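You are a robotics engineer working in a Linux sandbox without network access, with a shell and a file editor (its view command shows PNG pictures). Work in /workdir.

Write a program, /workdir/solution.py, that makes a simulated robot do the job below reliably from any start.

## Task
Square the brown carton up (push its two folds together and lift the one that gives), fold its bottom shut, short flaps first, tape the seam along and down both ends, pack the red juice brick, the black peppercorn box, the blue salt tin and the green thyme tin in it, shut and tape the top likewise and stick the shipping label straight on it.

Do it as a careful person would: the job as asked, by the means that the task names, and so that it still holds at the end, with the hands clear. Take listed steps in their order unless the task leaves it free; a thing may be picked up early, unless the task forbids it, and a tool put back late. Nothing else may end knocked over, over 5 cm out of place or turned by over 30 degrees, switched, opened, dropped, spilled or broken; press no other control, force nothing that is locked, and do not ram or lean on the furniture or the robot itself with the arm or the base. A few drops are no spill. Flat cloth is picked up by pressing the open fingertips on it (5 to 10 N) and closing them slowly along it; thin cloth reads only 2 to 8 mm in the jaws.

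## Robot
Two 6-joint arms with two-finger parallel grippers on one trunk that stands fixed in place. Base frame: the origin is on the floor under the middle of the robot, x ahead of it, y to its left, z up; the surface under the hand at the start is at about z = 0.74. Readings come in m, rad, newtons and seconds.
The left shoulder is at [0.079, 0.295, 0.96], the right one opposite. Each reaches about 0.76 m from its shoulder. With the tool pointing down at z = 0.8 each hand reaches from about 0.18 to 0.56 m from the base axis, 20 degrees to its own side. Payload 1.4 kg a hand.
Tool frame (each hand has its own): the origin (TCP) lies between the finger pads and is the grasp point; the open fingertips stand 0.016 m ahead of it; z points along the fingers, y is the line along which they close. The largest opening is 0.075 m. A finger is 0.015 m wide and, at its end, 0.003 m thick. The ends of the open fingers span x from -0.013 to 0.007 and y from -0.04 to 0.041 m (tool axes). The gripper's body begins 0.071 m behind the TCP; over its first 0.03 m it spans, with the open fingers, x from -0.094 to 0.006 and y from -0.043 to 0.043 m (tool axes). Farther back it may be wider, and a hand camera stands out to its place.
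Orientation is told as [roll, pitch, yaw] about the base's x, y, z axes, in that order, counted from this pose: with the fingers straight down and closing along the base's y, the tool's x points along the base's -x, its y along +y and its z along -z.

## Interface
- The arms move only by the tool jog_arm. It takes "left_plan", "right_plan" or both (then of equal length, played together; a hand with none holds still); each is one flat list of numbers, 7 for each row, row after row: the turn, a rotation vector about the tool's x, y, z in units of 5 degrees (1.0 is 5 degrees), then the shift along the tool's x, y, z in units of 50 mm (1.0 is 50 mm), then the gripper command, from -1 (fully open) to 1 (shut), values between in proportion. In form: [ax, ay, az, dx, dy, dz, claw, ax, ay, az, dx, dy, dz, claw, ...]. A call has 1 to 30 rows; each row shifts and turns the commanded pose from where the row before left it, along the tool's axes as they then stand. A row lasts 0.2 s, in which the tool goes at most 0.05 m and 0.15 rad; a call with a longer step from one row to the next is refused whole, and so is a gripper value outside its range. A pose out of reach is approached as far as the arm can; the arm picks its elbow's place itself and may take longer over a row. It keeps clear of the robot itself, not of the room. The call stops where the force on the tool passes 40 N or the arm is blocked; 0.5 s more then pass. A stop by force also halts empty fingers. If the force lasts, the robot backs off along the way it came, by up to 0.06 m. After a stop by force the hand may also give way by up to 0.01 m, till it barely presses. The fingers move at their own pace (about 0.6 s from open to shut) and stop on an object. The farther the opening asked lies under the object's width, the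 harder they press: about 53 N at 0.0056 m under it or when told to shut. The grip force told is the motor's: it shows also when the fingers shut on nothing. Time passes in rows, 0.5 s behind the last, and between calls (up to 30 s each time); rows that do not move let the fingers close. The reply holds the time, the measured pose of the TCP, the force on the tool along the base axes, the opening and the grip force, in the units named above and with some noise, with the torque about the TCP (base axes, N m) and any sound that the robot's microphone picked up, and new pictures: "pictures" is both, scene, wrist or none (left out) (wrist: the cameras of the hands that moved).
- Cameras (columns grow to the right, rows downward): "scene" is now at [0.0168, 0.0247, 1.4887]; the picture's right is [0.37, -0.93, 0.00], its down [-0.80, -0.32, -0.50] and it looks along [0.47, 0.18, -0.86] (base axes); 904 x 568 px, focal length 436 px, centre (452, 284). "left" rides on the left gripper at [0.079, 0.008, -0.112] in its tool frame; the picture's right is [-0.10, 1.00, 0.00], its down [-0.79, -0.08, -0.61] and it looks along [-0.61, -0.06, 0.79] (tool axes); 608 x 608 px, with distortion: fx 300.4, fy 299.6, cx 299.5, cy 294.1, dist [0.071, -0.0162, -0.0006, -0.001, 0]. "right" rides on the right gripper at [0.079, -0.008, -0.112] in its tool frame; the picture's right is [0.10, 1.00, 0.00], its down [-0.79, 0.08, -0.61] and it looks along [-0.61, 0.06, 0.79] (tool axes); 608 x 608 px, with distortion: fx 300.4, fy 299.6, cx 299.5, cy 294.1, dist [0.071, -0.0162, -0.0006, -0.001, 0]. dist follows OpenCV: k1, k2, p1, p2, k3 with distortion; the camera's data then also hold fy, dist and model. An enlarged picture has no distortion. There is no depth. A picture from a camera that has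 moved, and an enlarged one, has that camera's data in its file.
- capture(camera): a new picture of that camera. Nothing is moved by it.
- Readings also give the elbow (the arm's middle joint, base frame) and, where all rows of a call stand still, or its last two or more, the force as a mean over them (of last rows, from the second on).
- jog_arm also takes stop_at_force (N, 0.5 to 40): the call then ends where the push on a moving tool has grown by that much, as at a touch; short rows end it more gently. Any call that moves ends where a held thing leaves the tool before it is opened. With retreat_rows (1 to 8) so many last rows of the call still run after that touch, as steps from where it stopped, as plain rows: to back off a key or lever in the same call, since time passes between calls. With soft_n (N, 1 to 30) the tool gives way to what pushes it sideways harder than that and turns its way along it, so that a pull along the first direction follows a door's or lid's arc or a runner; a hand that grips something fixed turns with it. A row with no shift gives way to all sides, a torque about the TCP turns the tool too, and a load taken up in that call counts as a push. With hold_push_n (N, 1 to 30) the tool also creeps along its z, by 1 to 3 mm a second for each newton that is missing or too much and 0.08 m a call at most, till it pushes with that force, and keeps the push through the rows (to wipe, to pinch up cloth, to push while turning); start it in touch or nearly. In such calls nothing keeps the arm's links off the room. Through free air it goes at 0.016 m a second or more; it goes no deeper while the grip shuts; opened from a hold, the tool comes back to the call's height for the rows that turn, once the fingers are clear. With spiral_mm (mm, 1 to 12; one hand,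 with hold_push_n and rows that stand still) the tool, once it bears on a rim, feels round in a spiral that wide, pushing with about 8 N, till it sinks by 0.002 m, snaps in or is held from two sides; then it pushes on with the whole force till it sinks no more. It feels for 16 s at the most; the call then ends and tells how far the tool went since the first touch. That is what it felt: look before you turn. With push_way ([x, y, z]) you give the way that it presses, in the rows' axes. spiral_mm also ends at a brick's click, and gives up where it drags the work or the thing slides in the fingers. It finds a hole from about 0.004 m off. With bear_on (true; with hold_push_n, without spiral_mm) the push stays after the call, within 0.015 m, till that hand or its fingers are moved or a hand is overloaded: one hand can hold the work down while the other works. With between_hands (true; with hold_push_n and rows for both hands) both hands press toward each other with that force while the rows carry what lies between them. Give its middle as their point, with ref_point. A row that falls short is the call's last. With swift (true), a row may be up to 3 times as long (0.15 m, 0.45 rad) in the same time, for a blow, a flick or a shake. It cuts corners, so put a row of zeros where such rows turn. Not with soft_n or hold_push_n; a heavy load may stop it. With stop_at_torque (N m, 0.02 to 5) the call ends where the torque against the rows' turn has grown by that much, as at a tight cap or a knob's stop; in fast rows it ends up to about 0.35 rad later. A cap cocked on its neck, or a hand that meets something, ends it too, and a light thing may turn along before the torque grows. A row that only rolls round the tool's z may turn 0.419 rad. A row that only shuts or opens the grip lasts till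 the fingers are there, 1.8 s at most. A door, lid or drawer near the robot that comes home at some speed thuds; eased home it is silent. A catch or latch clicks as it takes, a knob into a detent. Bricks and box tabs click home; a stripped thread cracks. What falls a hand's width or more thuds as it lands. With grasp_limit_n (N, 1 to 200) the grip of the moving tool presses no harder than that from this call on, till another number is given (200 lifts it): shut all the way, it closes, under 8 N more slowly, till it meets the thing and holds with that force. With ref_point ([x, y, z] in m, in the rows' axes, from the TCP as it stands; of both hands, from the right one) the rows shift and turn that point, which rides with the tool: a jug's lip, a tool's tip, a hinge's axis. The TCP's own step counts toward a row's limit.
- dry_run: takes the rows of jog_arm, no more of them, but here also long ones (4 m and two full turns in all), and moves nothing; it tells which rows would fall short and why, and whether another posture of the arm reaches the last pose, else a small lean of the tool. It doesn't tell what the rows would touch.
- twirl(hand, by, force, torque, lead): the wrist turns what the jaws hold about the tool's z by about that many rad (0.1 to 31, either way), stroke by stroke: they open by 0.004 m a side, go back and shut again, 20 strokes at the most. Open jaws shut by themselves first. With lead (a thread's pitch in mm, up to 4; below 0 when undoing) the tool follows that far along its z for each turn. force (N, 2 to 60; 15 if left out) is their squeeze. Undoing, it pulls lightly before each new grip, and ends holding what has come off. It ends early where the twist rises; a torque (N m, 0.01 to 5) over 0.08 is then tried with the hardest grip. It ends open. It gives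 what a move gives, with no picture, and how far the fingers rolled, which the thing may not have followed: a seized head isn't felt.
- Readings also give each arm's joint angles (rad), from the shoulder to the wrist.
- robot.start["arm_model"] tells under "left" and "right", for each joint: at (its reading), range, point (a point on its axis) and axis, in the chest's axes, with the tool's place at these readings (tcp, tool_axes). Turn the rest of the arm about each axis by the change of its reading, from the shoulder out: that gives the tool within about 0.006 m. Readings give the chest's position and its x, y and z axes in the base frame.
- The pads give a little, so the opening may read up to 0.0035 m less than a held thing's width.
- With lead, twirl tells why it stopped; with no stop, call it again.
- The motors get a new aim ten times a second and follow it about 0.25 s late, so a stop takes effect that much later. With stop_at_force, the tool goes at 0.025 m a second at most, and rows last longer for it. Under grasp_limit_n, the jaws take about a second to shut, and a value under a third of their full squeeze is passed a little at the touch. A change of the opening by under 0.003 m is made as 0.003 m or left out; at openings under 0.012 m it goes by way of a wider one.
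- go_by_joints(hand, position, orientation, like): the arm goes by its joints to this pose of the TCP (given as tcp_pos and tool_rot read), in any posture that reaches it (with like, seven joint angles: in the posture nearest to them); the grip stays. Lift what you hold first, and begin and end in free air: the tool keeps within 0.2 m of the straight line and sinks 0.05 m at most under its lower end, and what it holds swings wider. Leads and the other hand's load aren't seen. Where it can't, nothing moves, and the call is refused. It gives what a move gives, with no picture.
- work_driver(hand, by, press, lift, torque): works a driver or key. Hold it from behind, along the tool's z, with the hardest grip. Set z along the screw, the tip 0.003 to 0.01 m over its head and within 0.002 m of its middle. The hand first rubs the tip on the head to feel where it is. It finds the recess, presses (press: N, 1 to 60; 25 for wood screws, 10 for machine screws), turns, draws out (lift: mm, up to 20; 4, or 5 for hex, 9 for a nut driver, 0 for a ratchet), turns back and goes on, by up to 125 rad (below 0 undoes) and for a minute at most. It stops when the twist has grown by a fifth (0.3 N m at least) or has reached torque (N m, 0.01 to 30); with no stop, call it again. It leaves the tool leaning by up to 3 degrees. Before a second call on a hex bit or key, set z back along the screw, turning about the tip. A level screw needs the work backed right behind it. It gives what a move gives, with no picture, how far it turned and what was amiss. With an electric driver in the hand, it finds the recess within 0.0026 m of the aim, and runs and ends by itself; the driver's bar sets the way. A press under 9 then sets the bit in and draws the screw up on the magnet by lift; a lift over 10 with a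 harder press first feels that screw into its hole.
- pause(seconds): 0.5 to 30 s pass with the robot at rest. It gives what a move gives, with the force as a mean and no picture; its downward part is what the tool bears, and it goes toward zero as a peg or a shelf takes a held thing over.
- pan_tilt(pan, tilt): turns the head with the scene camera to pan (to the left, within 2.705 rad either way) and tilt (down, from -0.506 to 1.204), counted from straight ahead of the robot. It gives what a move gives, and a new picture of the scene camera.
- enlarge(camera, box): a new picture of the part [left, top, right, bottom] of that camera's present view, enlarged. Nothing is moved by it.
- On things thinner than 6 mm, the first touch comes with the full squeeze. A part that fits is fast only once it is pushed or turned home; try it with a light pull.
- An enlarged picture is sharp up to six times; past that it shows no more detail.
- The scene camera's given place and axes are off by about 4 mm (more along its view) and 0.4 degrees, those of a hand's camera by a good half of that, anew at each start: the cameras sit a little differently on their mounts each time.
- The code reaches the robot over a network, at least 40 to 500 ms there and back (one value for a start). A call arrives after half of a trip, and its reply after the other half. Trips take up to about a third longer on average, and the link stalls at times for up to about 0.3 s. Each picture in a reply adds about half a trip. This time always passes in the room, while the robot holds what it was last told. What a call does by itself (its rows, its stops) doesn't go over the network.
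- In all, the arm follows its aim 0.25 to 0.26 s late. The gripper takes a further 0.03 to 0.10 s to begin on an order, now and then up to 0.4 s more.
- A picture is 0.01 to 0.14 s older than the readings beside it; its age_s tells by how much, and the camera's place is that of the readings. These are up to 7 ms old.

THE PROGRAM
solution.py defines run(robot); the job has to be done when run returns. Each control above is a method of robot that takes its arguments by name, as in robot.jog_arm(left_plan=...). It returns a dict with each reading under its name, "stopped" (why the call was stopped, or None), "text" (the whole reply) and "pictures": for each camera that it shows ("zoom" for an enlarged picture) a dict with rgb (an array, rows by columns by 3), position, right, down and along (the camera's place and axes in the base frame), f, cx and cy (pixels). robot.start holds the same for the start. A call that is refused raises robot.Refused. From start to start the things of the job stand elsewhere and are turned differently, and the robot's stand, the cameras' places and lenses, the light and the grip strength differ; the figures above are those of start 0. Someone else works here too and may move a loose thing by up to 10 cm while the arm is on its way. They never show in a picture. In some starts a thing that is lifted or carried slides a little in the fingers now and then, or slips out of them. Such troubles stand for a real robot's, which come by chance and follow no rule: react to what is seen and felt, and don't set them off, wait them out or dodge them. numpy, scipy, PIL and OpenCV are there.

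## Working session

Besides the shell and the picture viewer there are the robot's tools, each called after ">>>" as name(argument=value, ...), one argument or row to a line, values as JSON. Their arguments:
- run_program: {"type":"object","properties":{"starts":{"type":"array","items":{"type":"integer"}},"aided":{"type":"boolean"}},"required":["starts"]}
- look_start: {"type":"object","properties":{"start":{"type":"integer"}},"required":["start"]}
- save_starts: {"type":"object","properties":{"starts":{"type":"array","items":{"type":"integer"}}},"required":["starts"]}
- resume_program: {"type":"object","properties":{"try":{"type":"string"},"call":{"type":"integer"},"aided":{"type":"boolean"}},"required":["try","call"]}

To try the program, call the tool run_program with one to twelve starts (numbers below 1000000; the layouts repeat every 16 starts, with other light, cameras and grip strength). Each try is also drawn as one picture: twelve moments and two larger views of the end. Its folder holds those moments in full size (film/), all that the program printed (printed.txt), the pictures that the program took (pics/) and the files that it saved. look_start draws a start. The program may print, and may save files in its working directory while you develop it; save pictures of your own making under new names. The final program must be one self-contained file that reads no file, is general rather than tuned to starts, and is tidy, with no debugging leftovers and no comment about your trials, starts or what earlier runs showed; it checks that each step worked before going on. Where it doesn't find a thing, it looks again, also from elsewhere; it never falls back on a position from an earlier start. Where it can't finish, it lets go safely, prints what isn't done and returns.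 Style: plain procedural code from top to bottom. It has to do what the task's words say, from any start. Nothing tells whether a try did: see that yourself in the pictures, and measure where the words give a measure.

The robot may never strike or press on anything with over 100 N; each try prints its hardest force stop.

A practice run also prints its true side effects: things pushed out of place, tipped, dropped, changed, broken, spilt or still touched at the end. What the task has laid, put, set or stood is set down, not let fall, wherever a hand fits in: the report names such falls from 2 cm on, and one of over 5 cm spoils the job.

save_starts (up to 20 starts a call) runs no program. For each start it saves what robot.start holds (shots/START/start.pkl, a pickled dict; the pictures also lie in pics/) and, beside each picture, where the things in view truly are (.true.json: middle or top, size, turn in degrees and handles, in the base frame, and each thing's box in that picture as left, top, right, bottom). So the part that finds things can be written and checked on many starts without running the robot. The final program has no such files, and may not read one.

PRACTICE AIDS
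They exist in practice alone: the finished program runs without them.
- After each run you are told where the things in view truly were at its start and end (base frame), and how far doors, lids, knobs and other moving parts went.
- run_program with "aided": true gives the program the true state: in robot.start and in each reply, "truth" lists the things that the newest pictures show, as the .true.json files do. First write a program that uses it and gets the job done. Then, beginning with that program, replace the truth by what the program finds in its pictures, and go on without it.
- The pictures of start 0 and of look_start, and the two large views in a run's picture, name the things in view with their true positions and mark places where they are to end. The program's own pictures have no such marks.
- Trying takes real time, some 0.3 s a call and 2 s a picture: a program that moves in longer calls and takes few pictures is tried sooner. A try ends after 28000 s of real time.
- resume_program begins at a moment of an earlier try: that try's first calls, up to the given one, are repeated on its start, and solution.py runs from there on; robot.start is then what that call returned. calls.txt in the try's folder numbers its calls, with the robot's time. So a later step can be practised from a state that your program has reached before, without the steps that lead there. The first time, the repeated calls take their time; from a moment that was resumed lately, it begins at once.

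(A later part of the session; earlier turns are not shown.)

```bash
cd /workdir; cat src/e_gun.py src/i_label.py src/j_run.py src/z_dev.py; cat /tmp/mf.txt; ps aux | grep -i mock | head
```

```text
# ---- taking things, and the tape gun; its frame has x from the handle toward the roller, and z up where it lies
ROLLER, WEIGHT = V(0.1415, -0.0505, 0), V(0.02, -0.005, 0)
GUN_BALLS = np.array([(*(V(0.0345, 0.0075) + 0.027 * level(a * D)[:2]), 0, 0.035) for a in range(0, 360, 60)] + [(*ROLLER[:2], z, 0.013) for z in (-0.018, 0, 0.018)]
                     + [(0.128, -0.028, z, 0.007) for z in (-0.02, 0, 0.02)] + [(0.1, -0.025, -0.022, 0.012)] + [(x, -0.017, 0, 0.018) for x in (-0.14, -0.11, -0.08, -0.05)])
def take(hand, name, grip, width, size, force):
    """Bring the open hand over a thing, make sure with its camera that the thing is there, and grip it where it is so thick."""
    travel(hand, shifted(S['at'][name] @ grip, 0.08 * Z), width)
    pics = [look(hand)]
    if not check(name, pics, 0.012, 0.35):
        G, share, kind = find(name, pics, S['at'][name], V(0.04, 0.04))
        if share > SEEN.get(name, 0.6): set_thing(name, G, kind)
        if not 0.3 < share <= SEEN.get(name, 0.6) or norm((G - S['at'][name])[:3, 3]) > 0.012: raise Failed('the %s does not lie as it did' % name)
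    T = S['at'][name] @ grip; servo(hand, shifted(T, 0.04 * Z)); go(hand, T, speed=0.06); servo(hand, T, limit=5)
    if tip(hand)[2] - T[2, 3] > 0.006: raise Failed('the hand does not get down on the %s' % name)
    jaws(hand, 0, grasp_limit_n=force)
    if abs(opening(hand) - size) > 0.007: raise Failed('the %s is not in the hand' % name)
    S['taken'][hand] = name, S['at'].pop(name), T; del S['things'][name]
    return T
def release(hand, width):
    S['load'][hand] = S['held'][hand] = S['taken'][hand] = None; jaws(hand, width, grasp_limit_n=200)
def put_back(hand):
    """Set what the hand holds down where it was taken; if it has slipped out, it will have to be searched for."""
    name, G, T = S['taken'][hand]; width = opening(hand)
    if width > 0.008: travel(hand, shifted(T, 0.08 * Z), speed=0.15); go(hand, shifted(T, 0.015 * Z)); servo(hand, shifted(T, 0.004 * Z), limit=5); S['load'][hand] = None; go(hand, T, speed=0.05)
    release(hand, min(width + 0.024, 0.075)); set_thing(name, G)
    if width > 0.008: go(hand, shifted(T, 0.08 * Z))
# The hand's poses in the gun's frame; in the first, which is for taping, the camera is on the roller's side.
GRIPS = [tool(lean, 0, camera, x, -0.017, 0) @ offset(0, 0, 0.018) for lean, camera, x in ((15, 0, -0.05), (15, 180, -0.06), (0, 180, -0.068), (28, 180, -0.055), (-6, 180, -0.071))]
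def gun_reach(grip, *frames):
    options = ways(lambda: [shifted(grip, z * Z) for z in (0.08, 0)])
    return min(pick('right', G, options, 0.015, width=0.045, touch=['table'], skip=['gun', 'arm'])[1] for G in frames)
def take_gun(grip):
    S['grip'] = grip; T = take('right', 'gun', grip, 0.055, 0.021, 200)
    carry('right', inv(grip), GUN_BALLS); S['load']['right'] = 3.8 * Z, at(inv(grip), WEIGHT)
    go('right', shifted(T, 0.08 * Z))
    gun('lifted')  # dev
def move_gun(G):
    """Lay the gun into this frame."""
    def carry_gun():
        take_gun(search(lambda grip: [gun_reach(grip, S['at']['gun'], G)], GRIPS, np.arange(len(GRIPS)) * 0.02)[0])
        S['taken']['right'] = 'gun', G, G @ S['grip']; put_back('right')
    def there():
        park(); locate('gun')
        return norm((S['at']['gun'] - G)[:3, 3]) < 0.012 and norm((S['at']['gun'] - G)[:3, 0]) < 0.15
    if not np.allclose(G, S['at']['gun']): persist(carry_gun, there)
def gun_spot(ratings, otherwise):
    """The best frame for the gun that leaves the work these ratings; one from which it can't be taken for taping is rated otherwise."""
    now = S['at']['gun']
    def rate(G):
        set_thing('gun', G); boxes = S['things']['gun']
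        if G is not now: yield min(clearance(boxes, 'gun'), clearance([(shifted(T, 0.1 * Z), half) for T, half in boxes], 'gun') + 0.02, inside(at(G, ROLLER)) + 0.02) / 0.03
        yield max(min(gun_reach(GRIPS[0], G), (box_gap(S['things']['plate'][0], at(G, GUN_BALLS[:, :3]) + 0.1 * Z) - GUN_BALLS[:, 3]).min() / 0.006), otherwise)
        yield max(gun_reach(grip, now, G) for grip in GRIPS)
        yield max(gun_reach(grip, S['home']['gun'], G) for grip in GRIPS)
        yield from ratings()
    points = spread_over(S['at']['table'] @ offset(0, -0.15, 0.029), V(0.305, 0.28), 0.025)
    spots = [frame(rz(turn * D + heading(p - BASE['right'])), p) @ offset(*-WEIGHT) for p in points if norm(p - BASE['right']) < 0.62 for turn in range(-110, 111, 15)]
    G, rating = search(rate, [now] + spots, [0] + [0.25 - 0.5 * min(norm(at(T, GUN_BALLS[:, :3]) - V(0.43, -0.05, TABLE)).min(), 0.4) for T in spots]); set_thing('gun', now)
    P('  gun spot', np.round(G[:2, 3], 3), round(heading(G[:3, 0]) / D), round(rating, 2), 'ready', round(gun_reach(GRIPS[0], G), 1))  # dev
    return G
def clear_gun():
    """Lay the gun where it is out of the way while the carton is opened."""
    things = dict(S['things']); del S['things']['gun']; goal, rating, in_the_way = plan_room(opening_rating, *opening_spots())
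    for name in in_the_way: del S['things'][name]
    P('  opening', np.round(goal[:2, 3], 3), round(heading(goal[:3, 0]) / D), round(rating, 2), in_the_way)  # dev
    def ratings():
        yield from (r + 1 - rating for r in opening_rating(goal))
        yield sheet_path(sheet(), goal)[1]
    G = gun_spot(ratings, 0.6); S['things'] = things; move_gun(G)
def gun(tag):  # dev
    g=truth().get('red tape gun');G=pose('right')@inv(S['grip']);E=inv(G)
    P('   gun',tag,'off',(np.round(at(E,g['centre'])*1e3),round(g['yaw']-heading(G[:3,0])/D),g['tilt']) if g else None,'F',np.round(felt('right',at(inv(S['grip']),ROLLER)),1),'o',opening('right'))
# ---- the label
def label_grip(lean, slant, camera, x, z):
    """A pose in the label's frame with the jaws on its near end, slanted to its length."""
    return tool(lean, slant, camera, 0.016 - LABEL[0] / 2 + x, 0, z)
def label_spot():
    """The frame that the label is to have on the left half of the top."""
    return seam(S['K']) @ frame(rz(np.pi), -0.032 * Y)
def label_ways(slant, camera):
    """The left hand's ways to peel the label off and to lay it down, far end first."""
    free = LABEL[0] - 0.016; peel = (-0.045, 0), (0, 0), (-0.005, 0.03), (-0.03, 0.09)
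    lay = [(free - np.sqrt(free ** 2 - min(z, 0.05) ** 2), z) for z in (0.075, 0.05, 0.035, 0.02, 0.006)] + [(-0.04, 0.015)]
    yield pick('left', S['at']['label'], ways(lambda lean: [label_grip(lean, slant, camera, *p) for p in peel], (70, 65, 60, 52)), 0.01, width=0.03, touch=['label'])
    yield pick('left', label_spot(), ways(lambda lean: [label_grip(lean, slant, camera, *p) for p in lay], (62, 56, 50)), 0.006, width=0, touch=['carton'])
def best_label_grip():
    grips = list(itertools.product(range(-45, 46, 5), (90, -90))); del S['things']['label'][2:]
    return search(lambda how: (r for _, r in label_ways(*how)), grips, [abs(slant) / 60 for slant, _ in grips])
def dabs(places, hands=HANDS):
    """The poses over and on these places of the label, for the best of these hands; and that hand."""
    options = ways(lambda lean, toward, camera: [tool(lean, toward, camera, x, y, z) for x, y in places for z in (0.025, 0)], (12, 5, 20), (90, 45, 0, 135, -45, -90), range(0, 360, 45))
    way, _, hand = best(max([(*pick(hand, label_spot(), options, 0.015, width=0.03, touch=['carton']), hand) for hand in hands[::-1]], key=lambda rated: rated[1]))[0]
    return way.reshape(-1, 2, 4, 4), hand
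def lay_label():
    """Peel the label off its feeder, lay it on the carton, and hold it there while the fingers let go."""
    locate('label'); slant, camera = best_label_grip()[0]; ((near, grip, *lift), _), ((above, *lay, off), _) = best(*label_ways(slant, camera))
    travel('left', near, 0.03); servo('left', near); was = S['at']['label']; pic = close_up(was[:3, 3], 0.1)
    if in_view('label', pic) and (not check('label', [pic], 0.012, 0.5) or norm((S['at']['label'] - was)[:3, 3]) > 0.006): raise Failed('the label is not where it was')
    del S['things']['label'][2:]
    for back in np.outer((0, -0.007, -0.014), was[:3, 0]):
        go('left', shifted(grip, back), speed=0.05); servo('left', shifted(grip, back), limit=5); jaws('left', 0)
        if opening('left') < 0.003: break
        jaws('left', 0.03)
    else: raise Failed('the jaws are on the feeder, not on the label')
    go('left', *[shifted(T, back) for T in lift], speed=0.06)
    lab('lifted')  # dev
    carry('left', np.eye(4), np.array([(x, 0, z, 0.03) for x in (-0.015, 0.015) for z in (0.04, 0.07)])); travel('left', above, speed=0.15); carry('left', None, None); servo('left', above)
    lab('above')  # dev
    if check('label', [close_up(was[:3, 3], 0.1)]): raise Failed('the label has stayed on its feeder')
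    R = axes(above[:3, 2], label_spot()[:3, :3] @ level((90 + slant) * D))[:, [2, 0, 1]] @ ry(5 * D) @ rz(-slant * D); held = frame(R, tip('left')) @ offset(LABEL[0] / 2 - 0.016, 0, 0)
    T, share = refine([close_up(held[:3, 3], 0.12)], 'white', KINDS['label'][3], held, 0.02, 0.5)
    P('  label held', round(share, 2), np.round(at(inv(held), T[:3, 3]), 3), round(heading((inv(held) @ T)[:3, 0]) / D, 1))  # dev
    if share > 0.6: *lay, off = held @ inv(T) @ np.array([*lay, off])
    go('left', *lay, speed=0.04); servo('left', lay[-1], limit=5); (over, hold), = dabs([(0.035, 0)], ['right'])[0]
    lab('laid')  # dev
    travel('right', over, 0.03); servo('right', shifted(hold, 0.012 * Z)); push('right', hold, -6 * Z)
    play({'left': bear('left', shifted(lay[-1], 0.004 * Z))}, widths={'left': 0.014}); go('left', off, speed=0.04); park('left'); lift_off('right', hold, 0.03 * Z)
    lab('free')  # dev
def label_lies():
    """Look whether the label lies straight on the top."""
    measure(); goal = label_spot(); T, share = refine([close_up(goal[:3, 3], 0.14)], 'white', KINDS['label'][3], goal, 0.02)
    P('  label lies', round(share, 2), np.round(at(inv(goal), T[:3, 3]), 3), round(heading((inv(goal) @ T)[:3, 0]) / D, 1))  # dev
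    return share > 0.5 and norm((T - goal)[:3, 0]) < 10 * D
def stick_label():
    if best_label_grip()[1] < -0.2: attempt(make_way, S['at']['label'])
    persist(lay_label, label_lies); spots, hand = dabs([(x, y) for x in (0.035, 0, -0.035) for y in (0.015, -0.015)]); travel(hand, spots[0][0], 0.03)
    for over, on in spots: go(hand, over); push(hand, on, -5 * Z); push(hand, over, 0 * Z)
    lab('dabbed')  # dev
    if not label_lies(): raise Failed('the label does not lie straight')
def lab(tag):  # dev
    T = label_spot(); t = truth().get('shipping label')
    P('   label', tag, t and (np.round(at(inv(T), t['centre']), 3), round(t['yaw'] + 90 - heading(T[:3, 0]) / D), t['tilt'], t['foot_top_z']), 'tip', np.round(at(inv(T), tip('left')), 3), np.round(felt('left'), 1), opening('left'))
# ---- the job
def work_rating(K):
    """How well the upper end can be folded and taped with the carton in this frame."""
    end = upper_end(K); left, right = sides(K, (0, 2)); flaps = turned(S['flaps'], end, {left: -47 * D, ends(K)[0]: -52 * D * end})
    creased = turned(flaps, end, {1: 48 * D, 3: 48 * D}); locked = turned(flaps, end, {1: 86 * D, 3: 86 * D, left: 44 * D})
    if end: yield clearance(panels(K, S['skew'], turned(flaps, end, {left: -85 * D}))) / 0.05
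    yield from (way[1] for way in taping_ways(K, locked))
    yield from (way[1] + 0.3 for way in [*[crease_way('right', K, flaps, i) for i in (1, 3)], *locking_ways(K, creased), *long_flap_ways(K, locked, right)])
    if end: yield from (way[1] + 0.5 for way in bending_ways(K, S['flaps'], left, -85))
def stand(end):
    """Stand the carton where the hands can work on it, with this end up."""
    spots = np.array(list(itertools.product(V(0.405, 0.42, 0.435) + 0.015 * end, np.arange(-0.085 + 0.02 * end, 0.06, 0.02), (160, 155, 165) + (-20, -25, -15) * end)))
    prices = 3 * norm(spots[:, :2] - V(0.42 + 0.015 * end, -0.045)) + np.abs(spots[:, 2] % 180 - 160) / 150 + 0.1 * end * (spots[:, 1] < -0.05)
    def rate(K):
        yield carton_path(S['K'], K)[1]
        yield from work_rating(K)
        yield max(way[1] for way in carry_ways(K, end)) + 0.1
    S['spot'] = make_room(rate, [standing(x, y, turn * D, end) for x, y, turn in spots], prices)[0]; bring(S['spot'])
def turn_over():
    def tipped():
        measure(1, 6); K = S['K']
        if K[2, 2] < -0.7 and not tape_shows(()): set_carton(resting(K @ frame(ry(np.pi), 0 * Z), S['skew'], S['flaps']), S['skew'], S['flaps']); measure(1, 6)
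        return S['K'][2, 2] > -0.7
    persist(tip_over, tipped)
    mark('tipped')  # dev
    stand(1)
STEPS = [('finding the things', survey), ('making room', clear_table), ('squaring the carton up', square_up), ('standing it bottom up', lambda: stand(0)),
         ('folding the bottom', shut_end), ('taping the bottom', tape_seam), ('turning the carton over', turn_over), ('packing', pack), ('folding the top', shut_end), ('taping the top', tape_seam),
         ('putting the gun back', lambda: move_gun(S['home']['gun'])), ('putting the feeder back', feeder_back), ('sticking the label on', stick_label)]
def run(robot):
    begin(robot)
    first = restore()  # dev
    for k, (name, step) in enumerate(STEPS):
        if k < first or k > LAST: continue  # dev
        S['step'] = k; P('BEGIN', name, S['n'], round(S['last']['t']))  # dev
        trouble = attempt(step)
        if trouble:
            undone = STEPS[k:k + 1] if name.startswith('putting') else STEPS[k:]
            let_go(); attempt(park); print('Not done, as %s: %s.' % (trouble, ', '.join(name for name, _ in undone)))
            P('FAILED', name, trouble)  # dev
            if undone[-1] is STEPS[-1]: return
        S['step'] = k + 1; mark('s%d' % (k + 1))  # dev
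    P('DONE')  # dev
# ---- practice only
WHICH = []
def why(hand, poses, enough, skip=(), force=None, **kw):
    q, m = ik(hand, np.array(poses)); names = list(S['things']) + ['arm']; out = {'reach': (round(m.min(), 2), int(m.argmin()), np.round(q[m.argmin()], 1).tolist())} if m.min() < enough * 10 else {}
    base = gap(hand, q, skip=names, **kw)
    for n in names + ['self']:
        g = gap(hand, q, skip=[k for k in names if k != n or k in skip], **kw); g = g if n == 'self' else np.where(g < base, g, 1)
        if g.min() < enough: out[n] = (round(g.min(), 3), int(g.argmin()))
    return str(out).replace('np.float64', '')
TR = {}
def truth():
    T = {t['name'].replace('brown carton ', ''): t for t in S['last'].get('truth', [])}; TR.update(T)
    return T
def show(tag=''):
    T = truth(); c = T.get('brown carton')
    P('   T', tag, (c['centre'], c['yaw'], c['tilt']) if c else None, ' '.join('%s:%.0f' % (''.join(w[0] for w in n.split()), t['now']) for n, t in sorted(T.items()) if abs(t.get('now', 0)) > 2 and n not in ('back wall',)))
def true_frame(name): return frame(rz(TR[name]['yaw'] * D), TR[name]['centre'])
MARKS = {}
def mark(name):
    MARKS[name] = pickle.dumps(({k: v for k, v in S.items() if k not in ('robot', 'last')}, TR)); P('MARK', name, S['n'])
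    pickle.dump(MARKS, open('marks.pkl', 'wb'))
def restore():
    import base64, zlib
    truth()
    if 'STATE' not in globals(): return 0
    s, t = pickle.loads(zlib.decompress(base64.b64decode(STATE[1]))); S.update(s); TR.update(t); S['sent'] = s.get('sent', dict(s['aim'])); S['taped'] = s['taped'] if np.ndim(s.get('taped')) else np.array([s['step'] > 5, s['step'] > 9])
    return S['step']
LAST = 99
import pickle
np.set_printoptions(suppress=True, precision=4, linewidth=200)
LOG = []
def P(*a):
    if not LOG: LOG.append(open('log.txt', 'w'))
    print(*a, file=LOG[0], flush=True)
def loc(C,tag):
    show(tag);P('      ',*['%s %s %s'%(h[0],np.round(at(inv(C),tip(h)),3),np.round(C[:3,:3].T@felt(h),1)) for h in HANDS])
def draw(pic,solids,name):
    im=np.ascontiguousarray(pic['rgb'].astype(np.uint8)[:,:,::-1]);im[pic['hidden']>0,0]=140
    for group in solids:
        for u in outline(pic,group)[3]: cv2.circle(im,tuple(int(a) for a in u),1,(255,255,0),-1)
    cv2.imwrite(name,im)
def report(tag,pic=None):
    T,h=S['things']['carton'][0];c=truth().get('brown carton')
    P('  ==',tag,'front wall err',c and np.round((T[:3,3]-c['centre'])*1e3),'K',np.round(S['K'][:3,3],3),'long axis %.1f skew %.1f'%(heading(S['K'][:3,0])/D,S['skew']/D),np.round(S['flaps']/D).astype(int).tolist());show()
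    if pic is not None: draw(pic,[solids(S['things']['carton'])],'fit_%03d.jpg'%S['n'])
def versus(name,T,tag=''):
    t=TR.get({'gun': 'red tape gun', 'label': 'shipping label', 'carton': 'brown carton'}.get(name, name))
    e=t and wrap(heading(T[:3,0])-t['yaw']*D-np.pi/2*(name in ('label','carton')))
    P('  at',name.split()[0],tag,np.round(T[:3,3],3),round(heading(T[:3,0])/D),*(('err',np.round((T[:3,3]-t['centre'])*1e3).astype(int),0 if 'tin' in name else round((wrap(2*e)/2 if name in ITEMS else e)/D,1)) if t else ()))
agent     1856  0.0  0.0   3660  2412 ?        S    04:31   0:00 xargs -P2 -I{} sh -c python mock.py {} s1 99 > /tmp/mock_{}.txt 2>&1
agent     1858  0.0  0.1   5260  4176 ?        S    04:31   0:00 sh -c python mock.py 123_start306 s1 99 > /tmp/mock_123_start306.txt 2>&1
agent     1859  0.0  0.1   5260  4244 ?        S    04:31   0:00 sh -c python mock.py 123_start290 s1 99 > /tmp/mock_123_start290.txt 2>&1
agent     1978  0.0  0.0   4320  2824 ?        S    04:31   0:00 grep -i mock
```

```bash
cd /workdir; cat src/f_fold.py
```

```text
# ---- carrying the carton by a flap
def upper_end(K): return int(K[2, 2] > 0)
def carton_path(K, goal):
    """The carton's frames on its way between two places, lifted only if it is to be tipped, and a rating of the room that it has."""
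    shape = S['skew'], S['flaps']
    tipped = norm(K[2, :3] - goal[2, :3]) > 0.5; swung = [shifted(goal, sway * goal[:3, 1]) for sway in (-0.04, 0.04) if tipped and abs(goal[2, 2]) > 0.7]
    path = [K] + [shifted(resting(between(K, goal, t), *shape), (0.02 if tipped else 0.002) * Z) for t in np.linspace(0, 1, 7)] + [goal]
    return path, min([clearance(panels(T, *shape)) for T in path[2::2] + swung] + [inside(at(goal, CORNERS * V(0.065, 0.04, 0.03)))]) / 0.02
def landing(goal):
    """This frame for the carton, or one beside it that is wholly on the table if the carton is tipped on its way there."""
    tipped = norm(S['K'][2, :3] - goal[2, :3]) > 0.5
    return shifted(goal, tipped * max(0.005 - inside(at(goal, CORNERS * V(LENGTH, WIDTH, HEIGHT) / 2)), 0) * S['at']['table'][:3, 0])
def carry_ways(goal, end):
    """The best pinch of each hand on each flap of one end, for the carton's way to this frame."""
    K = S['K']; skew, flaps = S['skew'], S['flaps']; goal = landing(goal); boards = panels(np.eye(4), skew, flaps); path, room = carton_path(K, goal)
    frames = np.array([K] + path + [goal]); moving = stages([(T, skew, flaps) for T in frames])
    for k in range(4 + 4 * end, 8 + 4 * end):
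        F, half = boards[k]
        def way(*how):
            T = pinch(half[0], *how); back = shifted(T, -0.05 * T[:3, 2])
            return F @ np.array([back] + [T] * len(path) + [back])
        options = ways(way, (1, -1), (45, 60, 30, 75, 15, 90, 0, 105, -15), (0, 0.025, 0.05), (1, -1))
        for hand in HANDS:
            poses, rating = pick(hand, frames, options, 0.012, width=0.03, skip=['arm'], carton=moving[:k] + moving[k + 1:])
            yield poses, min(room, rating) - 0.1 * (flaps[end, k % 4] > -20 * D) - 0.3 * (flaps[end, k % 4] > 15 * D) - 5 * (flaps[end, k % 4] > 56 * D) - 0.4 * S['missed'].count(k), hand, k
def move_carton(goal, end):
    """Pinch a flap of one end, and carry the carton to this frame."""
    (near, grip, *way, down, off), _, hand, flap = best(max(carry_ways(goal, end), key=lambda w: w[1]))[0]
    P('  move', hand, np.round(goal[:3, 3], 3), round(heading(goal[:3, 0]) / D), round(_, 2))  # dev
    S['missed'].append(flap); pinch_flap(hand, near, grip); S['missed'] = []; go(hand, *way); feel_flap(hand); go(hand, down, speed=0.05); servo(hand, down, limit=5); jaws(hand, 0.03)
    loc(np.eye(4), 'down')  # dev
    set_carton(landing(goal), S['skew'], S['flaps']); go(hand, off, speed=0.06)
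def bring(goal, slack=1):
    """Bring the standing carton into this frame, unless it is there within so many times the usual."""
    def there(k=1): return S['K'][2, 2] * goal[2, 2] > 0.7 and norm((S['K'] - goal)[:3, 3]) < 0.02 * k and norm((S['K'] - goal)[:3, 0]) < 7 * D * k
    if not there(slack): persist(lambda: move_carton(goal, upper_end(goal)), lambda: measure(4, 6) and there(), 4)
def work(step, done, strict=False):
    """Do a step on the standing carton, which is first brought back to its spot if it has drifted far, or if a try has failed."""
    tries = iter(((2, 0), (0.6, -0.7), (1, -0.7), (1, -0.7)))
    def placed_step():
        slack, least = next(tries)
        if S['flaps'][upper_end(S['K'])].min() < 56 * D: attempt(bring, S['spot'], slack)
        S['least'] = least; step()
    persist(placed_step, done, 4, strict)
def standing(x, y, turn, end):
    """The frame of the carton standing with this end up."""
    return resting(frame(rz(turn) @ rx(np.pi * (1 - end)), V(x, y, 1)), S['skew'], S['flaps'])
# ---- folding the flaps of the upper end
def hinge(K, i, way=1):
    """The frame at the middle of an upper flap's hinge: z up, and x inward, or outward for the other way."""
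    T, half = panels(K, S['skew'])[i]
    return frame(rz(heading(-way * T[:3, 2])), T[:3, 3] + half[1] * Z)
def on_flap(angle, pitch, roll, camera, side, r, width):
    """The pose, in a hinge's frame, in which the outer finger's pad bears on the flap at this angle; the fingers lean inward by pitch, along the hinge by roll."""
    R = ry(-pitch * D) @ rx(roll * D) @ aim_axes(0, 0, camera * D)
    return frame(R, r * V(np.sin(angle), 0, np.cos(angle)) + BOARD / 2 * V(-np.cos(angle), 0, np.sin(angle)) + side * Y + np.sign(R[0, 1]) * R[:, 1] * width / 2)
def sweep(hand, K, i, states, width, r, pitches, rolls, sides, other=None, away=V(-0.04, 0, 0.07), sense=1, room=0.008):
    """The best way for this hand's outer pad to follow an upper flap through these states of the flaps, and its rating."""
    angles = np.array([sense * f[upper_end(K), i] for f in states]); angles[0] -= 9 * D
    def way(pitch, roll, side, camera):
        T = [on_flap(a, p, roll, camera, side, r, width) for a, p in zip(angles, np.interp(angles, angles[[0, -1]], pitch))]
        return [shifted(T[0], V(-0.03, 0, 0.015))] + T + [shifted(T[-1], away)]
    moving = stages([(K, S['skew'], f) for f in [states[0], *states, states[-1]]])
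    return pick(hand, hinge(K, i, sense), ways(way, pitches, rolls, sides, (90, -90)), room, width=width, touch=['carton'], tips=12, skip=['arm'] * (other is None), carton=moving,
                other=None if other is None else ik(OTHER[hand], other)[0])
def sides(K, flaps): return sorted(flaps, key=lambda i: -hinge(K, i)[1, 3])
def states(flaps, end, which, *rows): return [turned(flaps, end, dict(zip(which, np.array(row) * D))) for row in rows]
def follow(K, jobs, steps, hold=None, sense=1):
    """Let each hand lead its flap through these states, harder while it lags; a job is the flap, the way, the jaws' opening and the force."""
    end = upper_end(K)
    for k, f in enumerate(steps):
        inward = {hand: hinge(K, i, sense)[:3, :3] @ V(np.cos(f[end, i]), 0, -sense * np.sin(f[end, i])) for hand, (i, *_) in jobs.items()}; more = dict.fromkeys(jobs, 0)
        for _ in range(4):
            aims = {}
            for hand, (i, W, width, force) in jobs.items():
                F = inward[hand] * (min(force, 1 + 2 * k) + more[hand]); aims[hand] = bear(hand, W[k + 1], F, -np.sign(W[k + 1][:3, 1] @ inward[hand]) * Y * width / 2)
                if hold is not None: aims[OTHER[hand]] = bear(OTHER[hand], hold, -F * V(1, 1, 0) - 7 * Z)
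            play(aims, 0.07)
            loc(K, 'fold')  # dev
            lags = {hand: dot(W[k + 1][:3, 3] - tip(hand), inward[hand]) for hand, (_, W, *_) in jobs.items()}
            if max(lags.values()) < 0.012: break
            more = {hand: more[hand] + 3 * (lags[hand] > 0.012) for hand in jobs}
        if max(lags.values()) > 0.02: raise Failed('a flap is stuck')
def long_flaps(end, degrees): return some_flaps(end, (0, 2), degrees)
def ends(K): return sorted((1, 3), key=lambda i: hinge(K, i)[0, 3])
ROLLS = (0, 15, -15, 30, -30, 45, -45)
# How a pinched short flap goes on under the outer finger from half shut: its angle, the fingers' pitch and their opening.
PRESSES = [[(angle, -54 + (last + 54) * part, width) for angle, part, width in ((64, 0.33, 0.018), (76, 0.67, 0.028), (88, 1, 0.035))] for last in (0, -15, -30)]
def crease_way(hand, K, flaps, i, other=None):
    """The best way for this hand to pinch an upper flap and turn it halfway in, and then to press a short flap down or to leave a long one."""
    end = upper_end(K); short = i % 2; first = [(a, -a, 0) for a in np.linspace(min(flaps[end, i] / D, 45), 54 if short else 58, 5 + 3 * (flaps[end, i] < -20 * D))]
    endings = PRESSES if short else [[(last, -last, 0)] for last in (74, 70, 66, 62)]
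    def clear_of(T): return shifted(T, 0.042 * unit(unit(T[:3, 3] * V(1, 0, 1)) - T[:3, 2] / 2))
    def way(roll, side, camera, k):
        T = [on_flap(angle * D, pitch, roll, camera, side, 0.056, width) for angle, pitch, width in first + endings[k]]
        return [clear_of(T[0])] + T + [shifted(T[-1], V(-0.02, 0, 0.075)) if short else clear_of(T[-1])]
    moving = stages([(K, S['skew'], turned(flaps, end, {i: angle * D})) for angle, *_ in [first[0], *first, *endings[0], [42 if short else 66]]])
    rolls, sides = (ROLLS + (60, -60), (0, 0.02, -0.02, 0.04, -0.04)) if short else ((70, -70, 65, -65, 60, -60, 50, -50, 40, -40), (0.088, -0.088, 0.078, -0.078))
    poses, prices, which = ways(way, rolls, sides, (90, -90), range(len(endings))); options = poses, prices + (not short) * 0.0012 * (np.arange(len(poses)) % 4), which
    return pick(hand, hinge(K, i), options, 0.012, width=0.035 if short else 0.01, touch=['carton'], tips=12, skip=['arm'] * (other is None), other=other, carton=moving)
def pinch_flap(hand, near, grip, width=0.04): travel(hand, near, width); go(hand, grip, speed=0.06); servo(hand, grip, limit=4); grab_flap(hand)
def turn_flap(hand, i, way, lever):
    """Turn a pinched upper flap along this way, pressing the carton on the table so far inward of the hinge."""
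    for T in way:
        point = at(inv(T), at(hinge(S['K'], i), lever, 0, 0)); force = min(7, 0.16 / np.abs(give(hand, ik(hand, T)[0], Z, point)).max())
        if attempt(push, hand, T, -force * Z, point=point): push(hand, T, -0.6 * force * Z, point=point)
        feel_flap(hand)
        loc(S['K'], 'turn')  # dev
def press_down(hand, T, forces, **kw):
    """Press the fingertips down to this pose, harder while they stay above it."""
    for force in forces:
        push(hand, T, -force * Z, **kw)
        loc(S['K'], 'press')  # dev
        if tip(hand)[2] - T[2, 3] < 0.007: return
def set_flaps(angles): set_carton(S['K'], S['skew'], turned(S['flaps'], upper_end(S['K']), {i: a * D for i, a in angles.items()}))
def crease(i):
    """Fold a short upper flap in with one hand, and let it spring back to about half shut."""
    way, _, hand = best(max([(*crease_way(hand, S['K'], S['flaps'], i), hand) for hand in HANDS], key=lambda w: w[1]))[0]
    pinch_flap(hand, *way[:2]); turn_flap(hand, i, way[2:-4], 0.04)
    for T, (_, _, width) in zip(way[-4:-1], PRESSES[0]): press_down(hand, T, (5, 8, 11), widths={hand: width})
    play({hand: bear(hand, way[-2:-5:-1])}, 0.08); go(hand, way[-1]); set_flaps({i: 45})
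def pressing_way(K, i, r, steps, L):
    """The right hand's way over a long flap, onto it at r from its hinge, down with it and off it, through five states of the flaps and clear of these poses of the left hand."""
    angle = steps[0][upper_end(K), i]; on, flat = r * V(np.sin(angle), 0, np.cos(angle)) + 0.002 * Z, V(r, 0, 0.002)
    def way(side, lean, toward, camera): return [tool(lean, toward, camera, p + side * Y) for p in (on + 0.035 * Z, on, flat, flat, V(r - 0.02, 0, 0.07))]
    options = ways(way, (0, 0.025, -0.025, 0.05, -0.05), (8, 18, 28), range(0, 360, 45), (0, 90, -90, 180)); options[1].reshape(5, 3, 8, 4)[:, 2, :, 3] += 0.005
    return pick('right', hinge(K, i), options, 0.012, width=0, touch=['carton'], other=ik('left', L)[0], carton=stages([(K, S['skew'], f) for f in steps]))
def long_flap_ways(K, flaps, i, other=None):
    """The left hand's way to turn a long flap halfway in, and the right hand's ways to press it flat and, before that, to hold the opposite one down if it is folded."""
    end = upper_end(K); k = (i + 2) % 4; now, opposite = flaps[end, [i, k]] / D
    L, rating = crease_way('left', K, turned(flaps, end, {k: 80 * D} if opposite > 20 else {}), i, other); yield L, rating
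    last = np.arccos(unit(at(inv(hinge(K, i)), L[-2][:3, 3]) * V(1, 0, 1))[2]) / D
    yield pressing_way(K, i, 0.056, states(flaps, end, [i], [last], [last], [90], [90], [44]), L[-2:])
    if opposite > 20: yield pressing_way(K, k, 0.046, states(flaps, end, (i, k), (now, opposite), (now, opposite), (now, 90), (last, 90), (last, 60)), L[1:-1:2])
def press_on(R, force):
    travel('right', R[0], 0); servo('right', between(R[0], R[1], 0.6)); push('right', R[1], -force * Z)
def press_off(R): play({'right': bear('right', R[[1, -1]], np.outer((-2, 0), Z))}, 0.06)
def fold_long_flap(i, L, R, opposite=None, leave=None):
    """Turn a long flap halfway in with the left hand; let the right hand leave the flaps that it holds, and press this one flat."""
    lever = 0.02 if S['flaps'][upper_end(S['K']), i] < -20 * D else 0.05; pinch_flap('left', *L[:2])
    if opposite is not None: press_on(opposite, 1); push('right', between(*opposite[1:3], 0.6), -5 * Z); press_down('right', opposite[2], (9, 12))
    turn_flap('left', i, L[2:-2], lever); set_flaps({i: 58})
    if leave is not None: go('right', leave)
    turn_flap('left', i, L[-2:-1], lever); set_flaps({i: 66})
    if opposite is not None: press_off(opposite)
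    press_on(R, 6)
    loc(S['K'], 'both')  # dev
    push('left', L[-2], 0 * Z); jaws('left', 0.014); go('left', L[-1]); press_down('right', R[2], (13, 17, 21)); press_off(R); set_flaps({i: 44, 1: 87, 3: 87})
def locking_ways(K, flaps):
    """The right hand's way down with the far short flap, the left hand's with the near one, and the ways with the left long flap."""
    end = upper_end(K); near, far = ends(K); long = sides(K, (0, 2))[0]; a, b = flaps[end, [near, far]] / D
    steps = states(flaps, end, (near, far), (a, b), (65, b + 3), (80, b + 10), (92, 68), (92, 82), (92, 92))
    way = np.sign(hinge(K, far)[:3, 1] @ hinge(K, long)[:3, 0]); later = states(steps[-1], end, [long], [20], [40], [60])
    R, rating = sweep('right', K, far, steps + later, 0.075, 0.067, [(p, 0) for p in (0, -15)], -way * V(20, 25, 15), way * V(0.034, 0.028), away=0.1 * Z, room=0.004); yield R, rating, steps
    yield sweep('left', K, near, steps, 0.03, 0.05, [(p, p) for p in (45, 55, 35)], ROLLS, way * V(0.012, 0.022), R[4:7])
    yield from long_flap_ways(K, steps[-1], long, ik('right', R[-2:])[0])
def lock_short_flaps():
    """Hold both short flaps down with the right hand's open fingers, and fold the left long flap over them."""
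    K = S['K']; near, far = ends(K); (R, _, steps), (L, _), (turn, _), (press, _) = best(*locking_ways(K, S['flaps']))
    travel('right', R[0], 0.075); travel('left', L[0], 0.03); servo('right', R[1])
    follow(K, {'left': (near, L, 0.03, 5), 'right': (far, R, 0.075, 3)}, steps)
    push('right', R[-2], -4 * Z); go('left', L[-1]); set_carton(K, S['skew'], steps[-1])
    loc(K, 'held')  # dev
    fold_long_flap(sides(K, (0, 2))[0], turn, press, leave=R[-1])
def folded(i, least=30):
    end = upper_end(S['K'])
    return measure(3, some_flaps(end, [i], 12)) and S['flaps'][end, i] > least * D
def shut_long_flaps():
    """Fold each long flap that still stands too steep to be caught for taping."""
    for i in sides(S['K'], (0, 2)):
        if S['flaps'][upper_end(S['K']), i] < 36 * D: work(lambda: fold_long_flap(i, *[way for way, _ in best(*long_flap_ways(S['K'], S['flaps'], i))]), lambda: folded(i, 36))
def shut_end():
    """Fold the upper end shut, short flaps first."""
    end = upper_end(S['K']); left = sides(S['K'], (0, 2))[0]
    for i in ends(S['K']): work(lambda: crease(i), lambda: folded(i))
    mark('creased%d' % end)  # dev
    work(lock_short_flaps, lambda: folded(left) and S['flaps'][end, [1, 3]].min() > 75 * D)
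    mark('locked%d' % end)  # dev
    shut_long_flaps()
# ---- turning the carton over
def clasp(side, way, along):
    """A pose in the carton's frame with the open fingertips on a long wall; the fingers slant a little toward a heading in that wall."""
    z = V(np.cos(way * D), 0, np.sin(way * D)) * np.sin(14 * D) - side * np.cos(14 * D) * Y
    return frame(axes(z, side * Y), V(along, side * (WIDTH / 2 + BOARD + 0.001), 0.01))
def tipping_ways(K, spot):
    """The carton's way from this frame to this place, and on over its far end; and each hand's best clasp for that, of which the left one need not turn along."""
    ahead = np.sign(K[0, 0]); square = frame(rz(heading(spot[:3, 0]) - heading(ahead * K[:3, 0])) @ K[:3, :3], V(*spot[:2, 3], K[2, 3]))
    path, room = carton_path(square, resting(square @ frame(ry(-ahead * 90 * D), 0 * Z), S['skew'], S['flaps'])); yield path[-1], room
    for hand, side in zip(HANDS, np.sign(K[1, 1]) * V(1, -1)):
        def way(toward, turns, off):
            T = clasp(side, toward, -0.03 * ahead); W = [frame((G if turns else square)[:3, :3] @ T[:3, :3], at(G, T[:3, 3])) for G in path]
            return [frame(W[0][:3, :3], at(K, T[:3, 3] + side * back * Y)) for back in (off, 0)] + W + [shifted(W[-1], side * off * square[:3, 1])]
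        rated = [pick(hand, np.eye(4), ways(way, range(0, 360, 10), [turns], [off]), 0.012, width=0.04, skip=['arm', 'carton']) for turns, off in ((True, 0.03), (False, 0.02))[:1 + (hand == 'left')]]
        yield rated[0] if rated[0][1] > rated[-1][1] - 0.8 else (rated[-1][0], rated[-1][1] - 0.8)
def shove_carton(K, spot):
    """Push the carton along the table, to where both hands can get at its long walls."""
    choices = [(axis, far, 2 * axis, hand) for far in (0.03, 0.05, 0.07, 0.09) for axis in (*K[:3, :2].T, *-K[:3, :2].T) for hand in HANDS]
    def rate(how):
        G = shifted(K, how[0] * how[1]); yield clearance(panels(G, S['skew'], S['flaps'])) / 0.02
        yield from (rating + 0.8 for _, rating in tipping_ways(G, spot))
        yield shoving_way('carton', *how)[1] + 0.5
    how = make_room(rate, choices, [3 * how[1] for how in choices], K)[0]; S['least'] = -1.1; shove('carton', *how); measure(1, 6)
def tip_over():
    """Take the carton between both hands by its long walls, and lay it on its far end."""
    places = list(itertools.product(np.arange(0.34, 0.52, 0.03), (0, 0.02, -0.02), V(0, 3, -3, 6, -6) * D))
    def rate(T): return (rating for _, rating in tipping_ways(S['K'], T))
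    for shoves in range(3):
        spot, rating = make_room(rate, [place(*p) for p in places], [norm(V(x - 0.43, y)) + abs(t) / 2 for x, y, t in places])
        if rating > -0.5 or shoves == 2: break
        shove_carton(S['K'], place(0.37, 0, 0))
    (goal, _), (L, _), (R, _) = best(*tipping_ways(S['K'], spot))
    P('  tip', np.round(spot[:2, 3], 3), rating)  # dev
    def hold(k, force, speed=0.08):
        F = force * unit((L[k] - R[k])[:3, 3]); play({'left': bear('left', L[k], -F), 'right': bear('right', R[k], F)}, speed)
        loc(np.eye(4), k)  # dev
    travel('left', L[0], 0 if np.allclose(L[0][:3, :3], L[-1][:3, :3]) else 0.04); travel('right', R[0], 0.04)
    for hand, W in zip(HANDS, (L, R)): servo(hand, between(W[0], W[1], 0.5))
    hold(1, 5, 0.03); hold(2, 6, 0.04); hold(2, 9)
    if abs(norm(tip('left') - tip('right')) - WIDTH - 2 * BOARD) > 0.015: raise Failed('the carton is not between the hands')
    for k in range(3, len(L) - 1): hold(k, 9)
    hold(-2, 0, 0.03); play({'left': bear('left', L[-1]), 'right': bear('right', R[-1])}, 0.06)
    set_carton(goal, S['skew'], S['flaps'])
```

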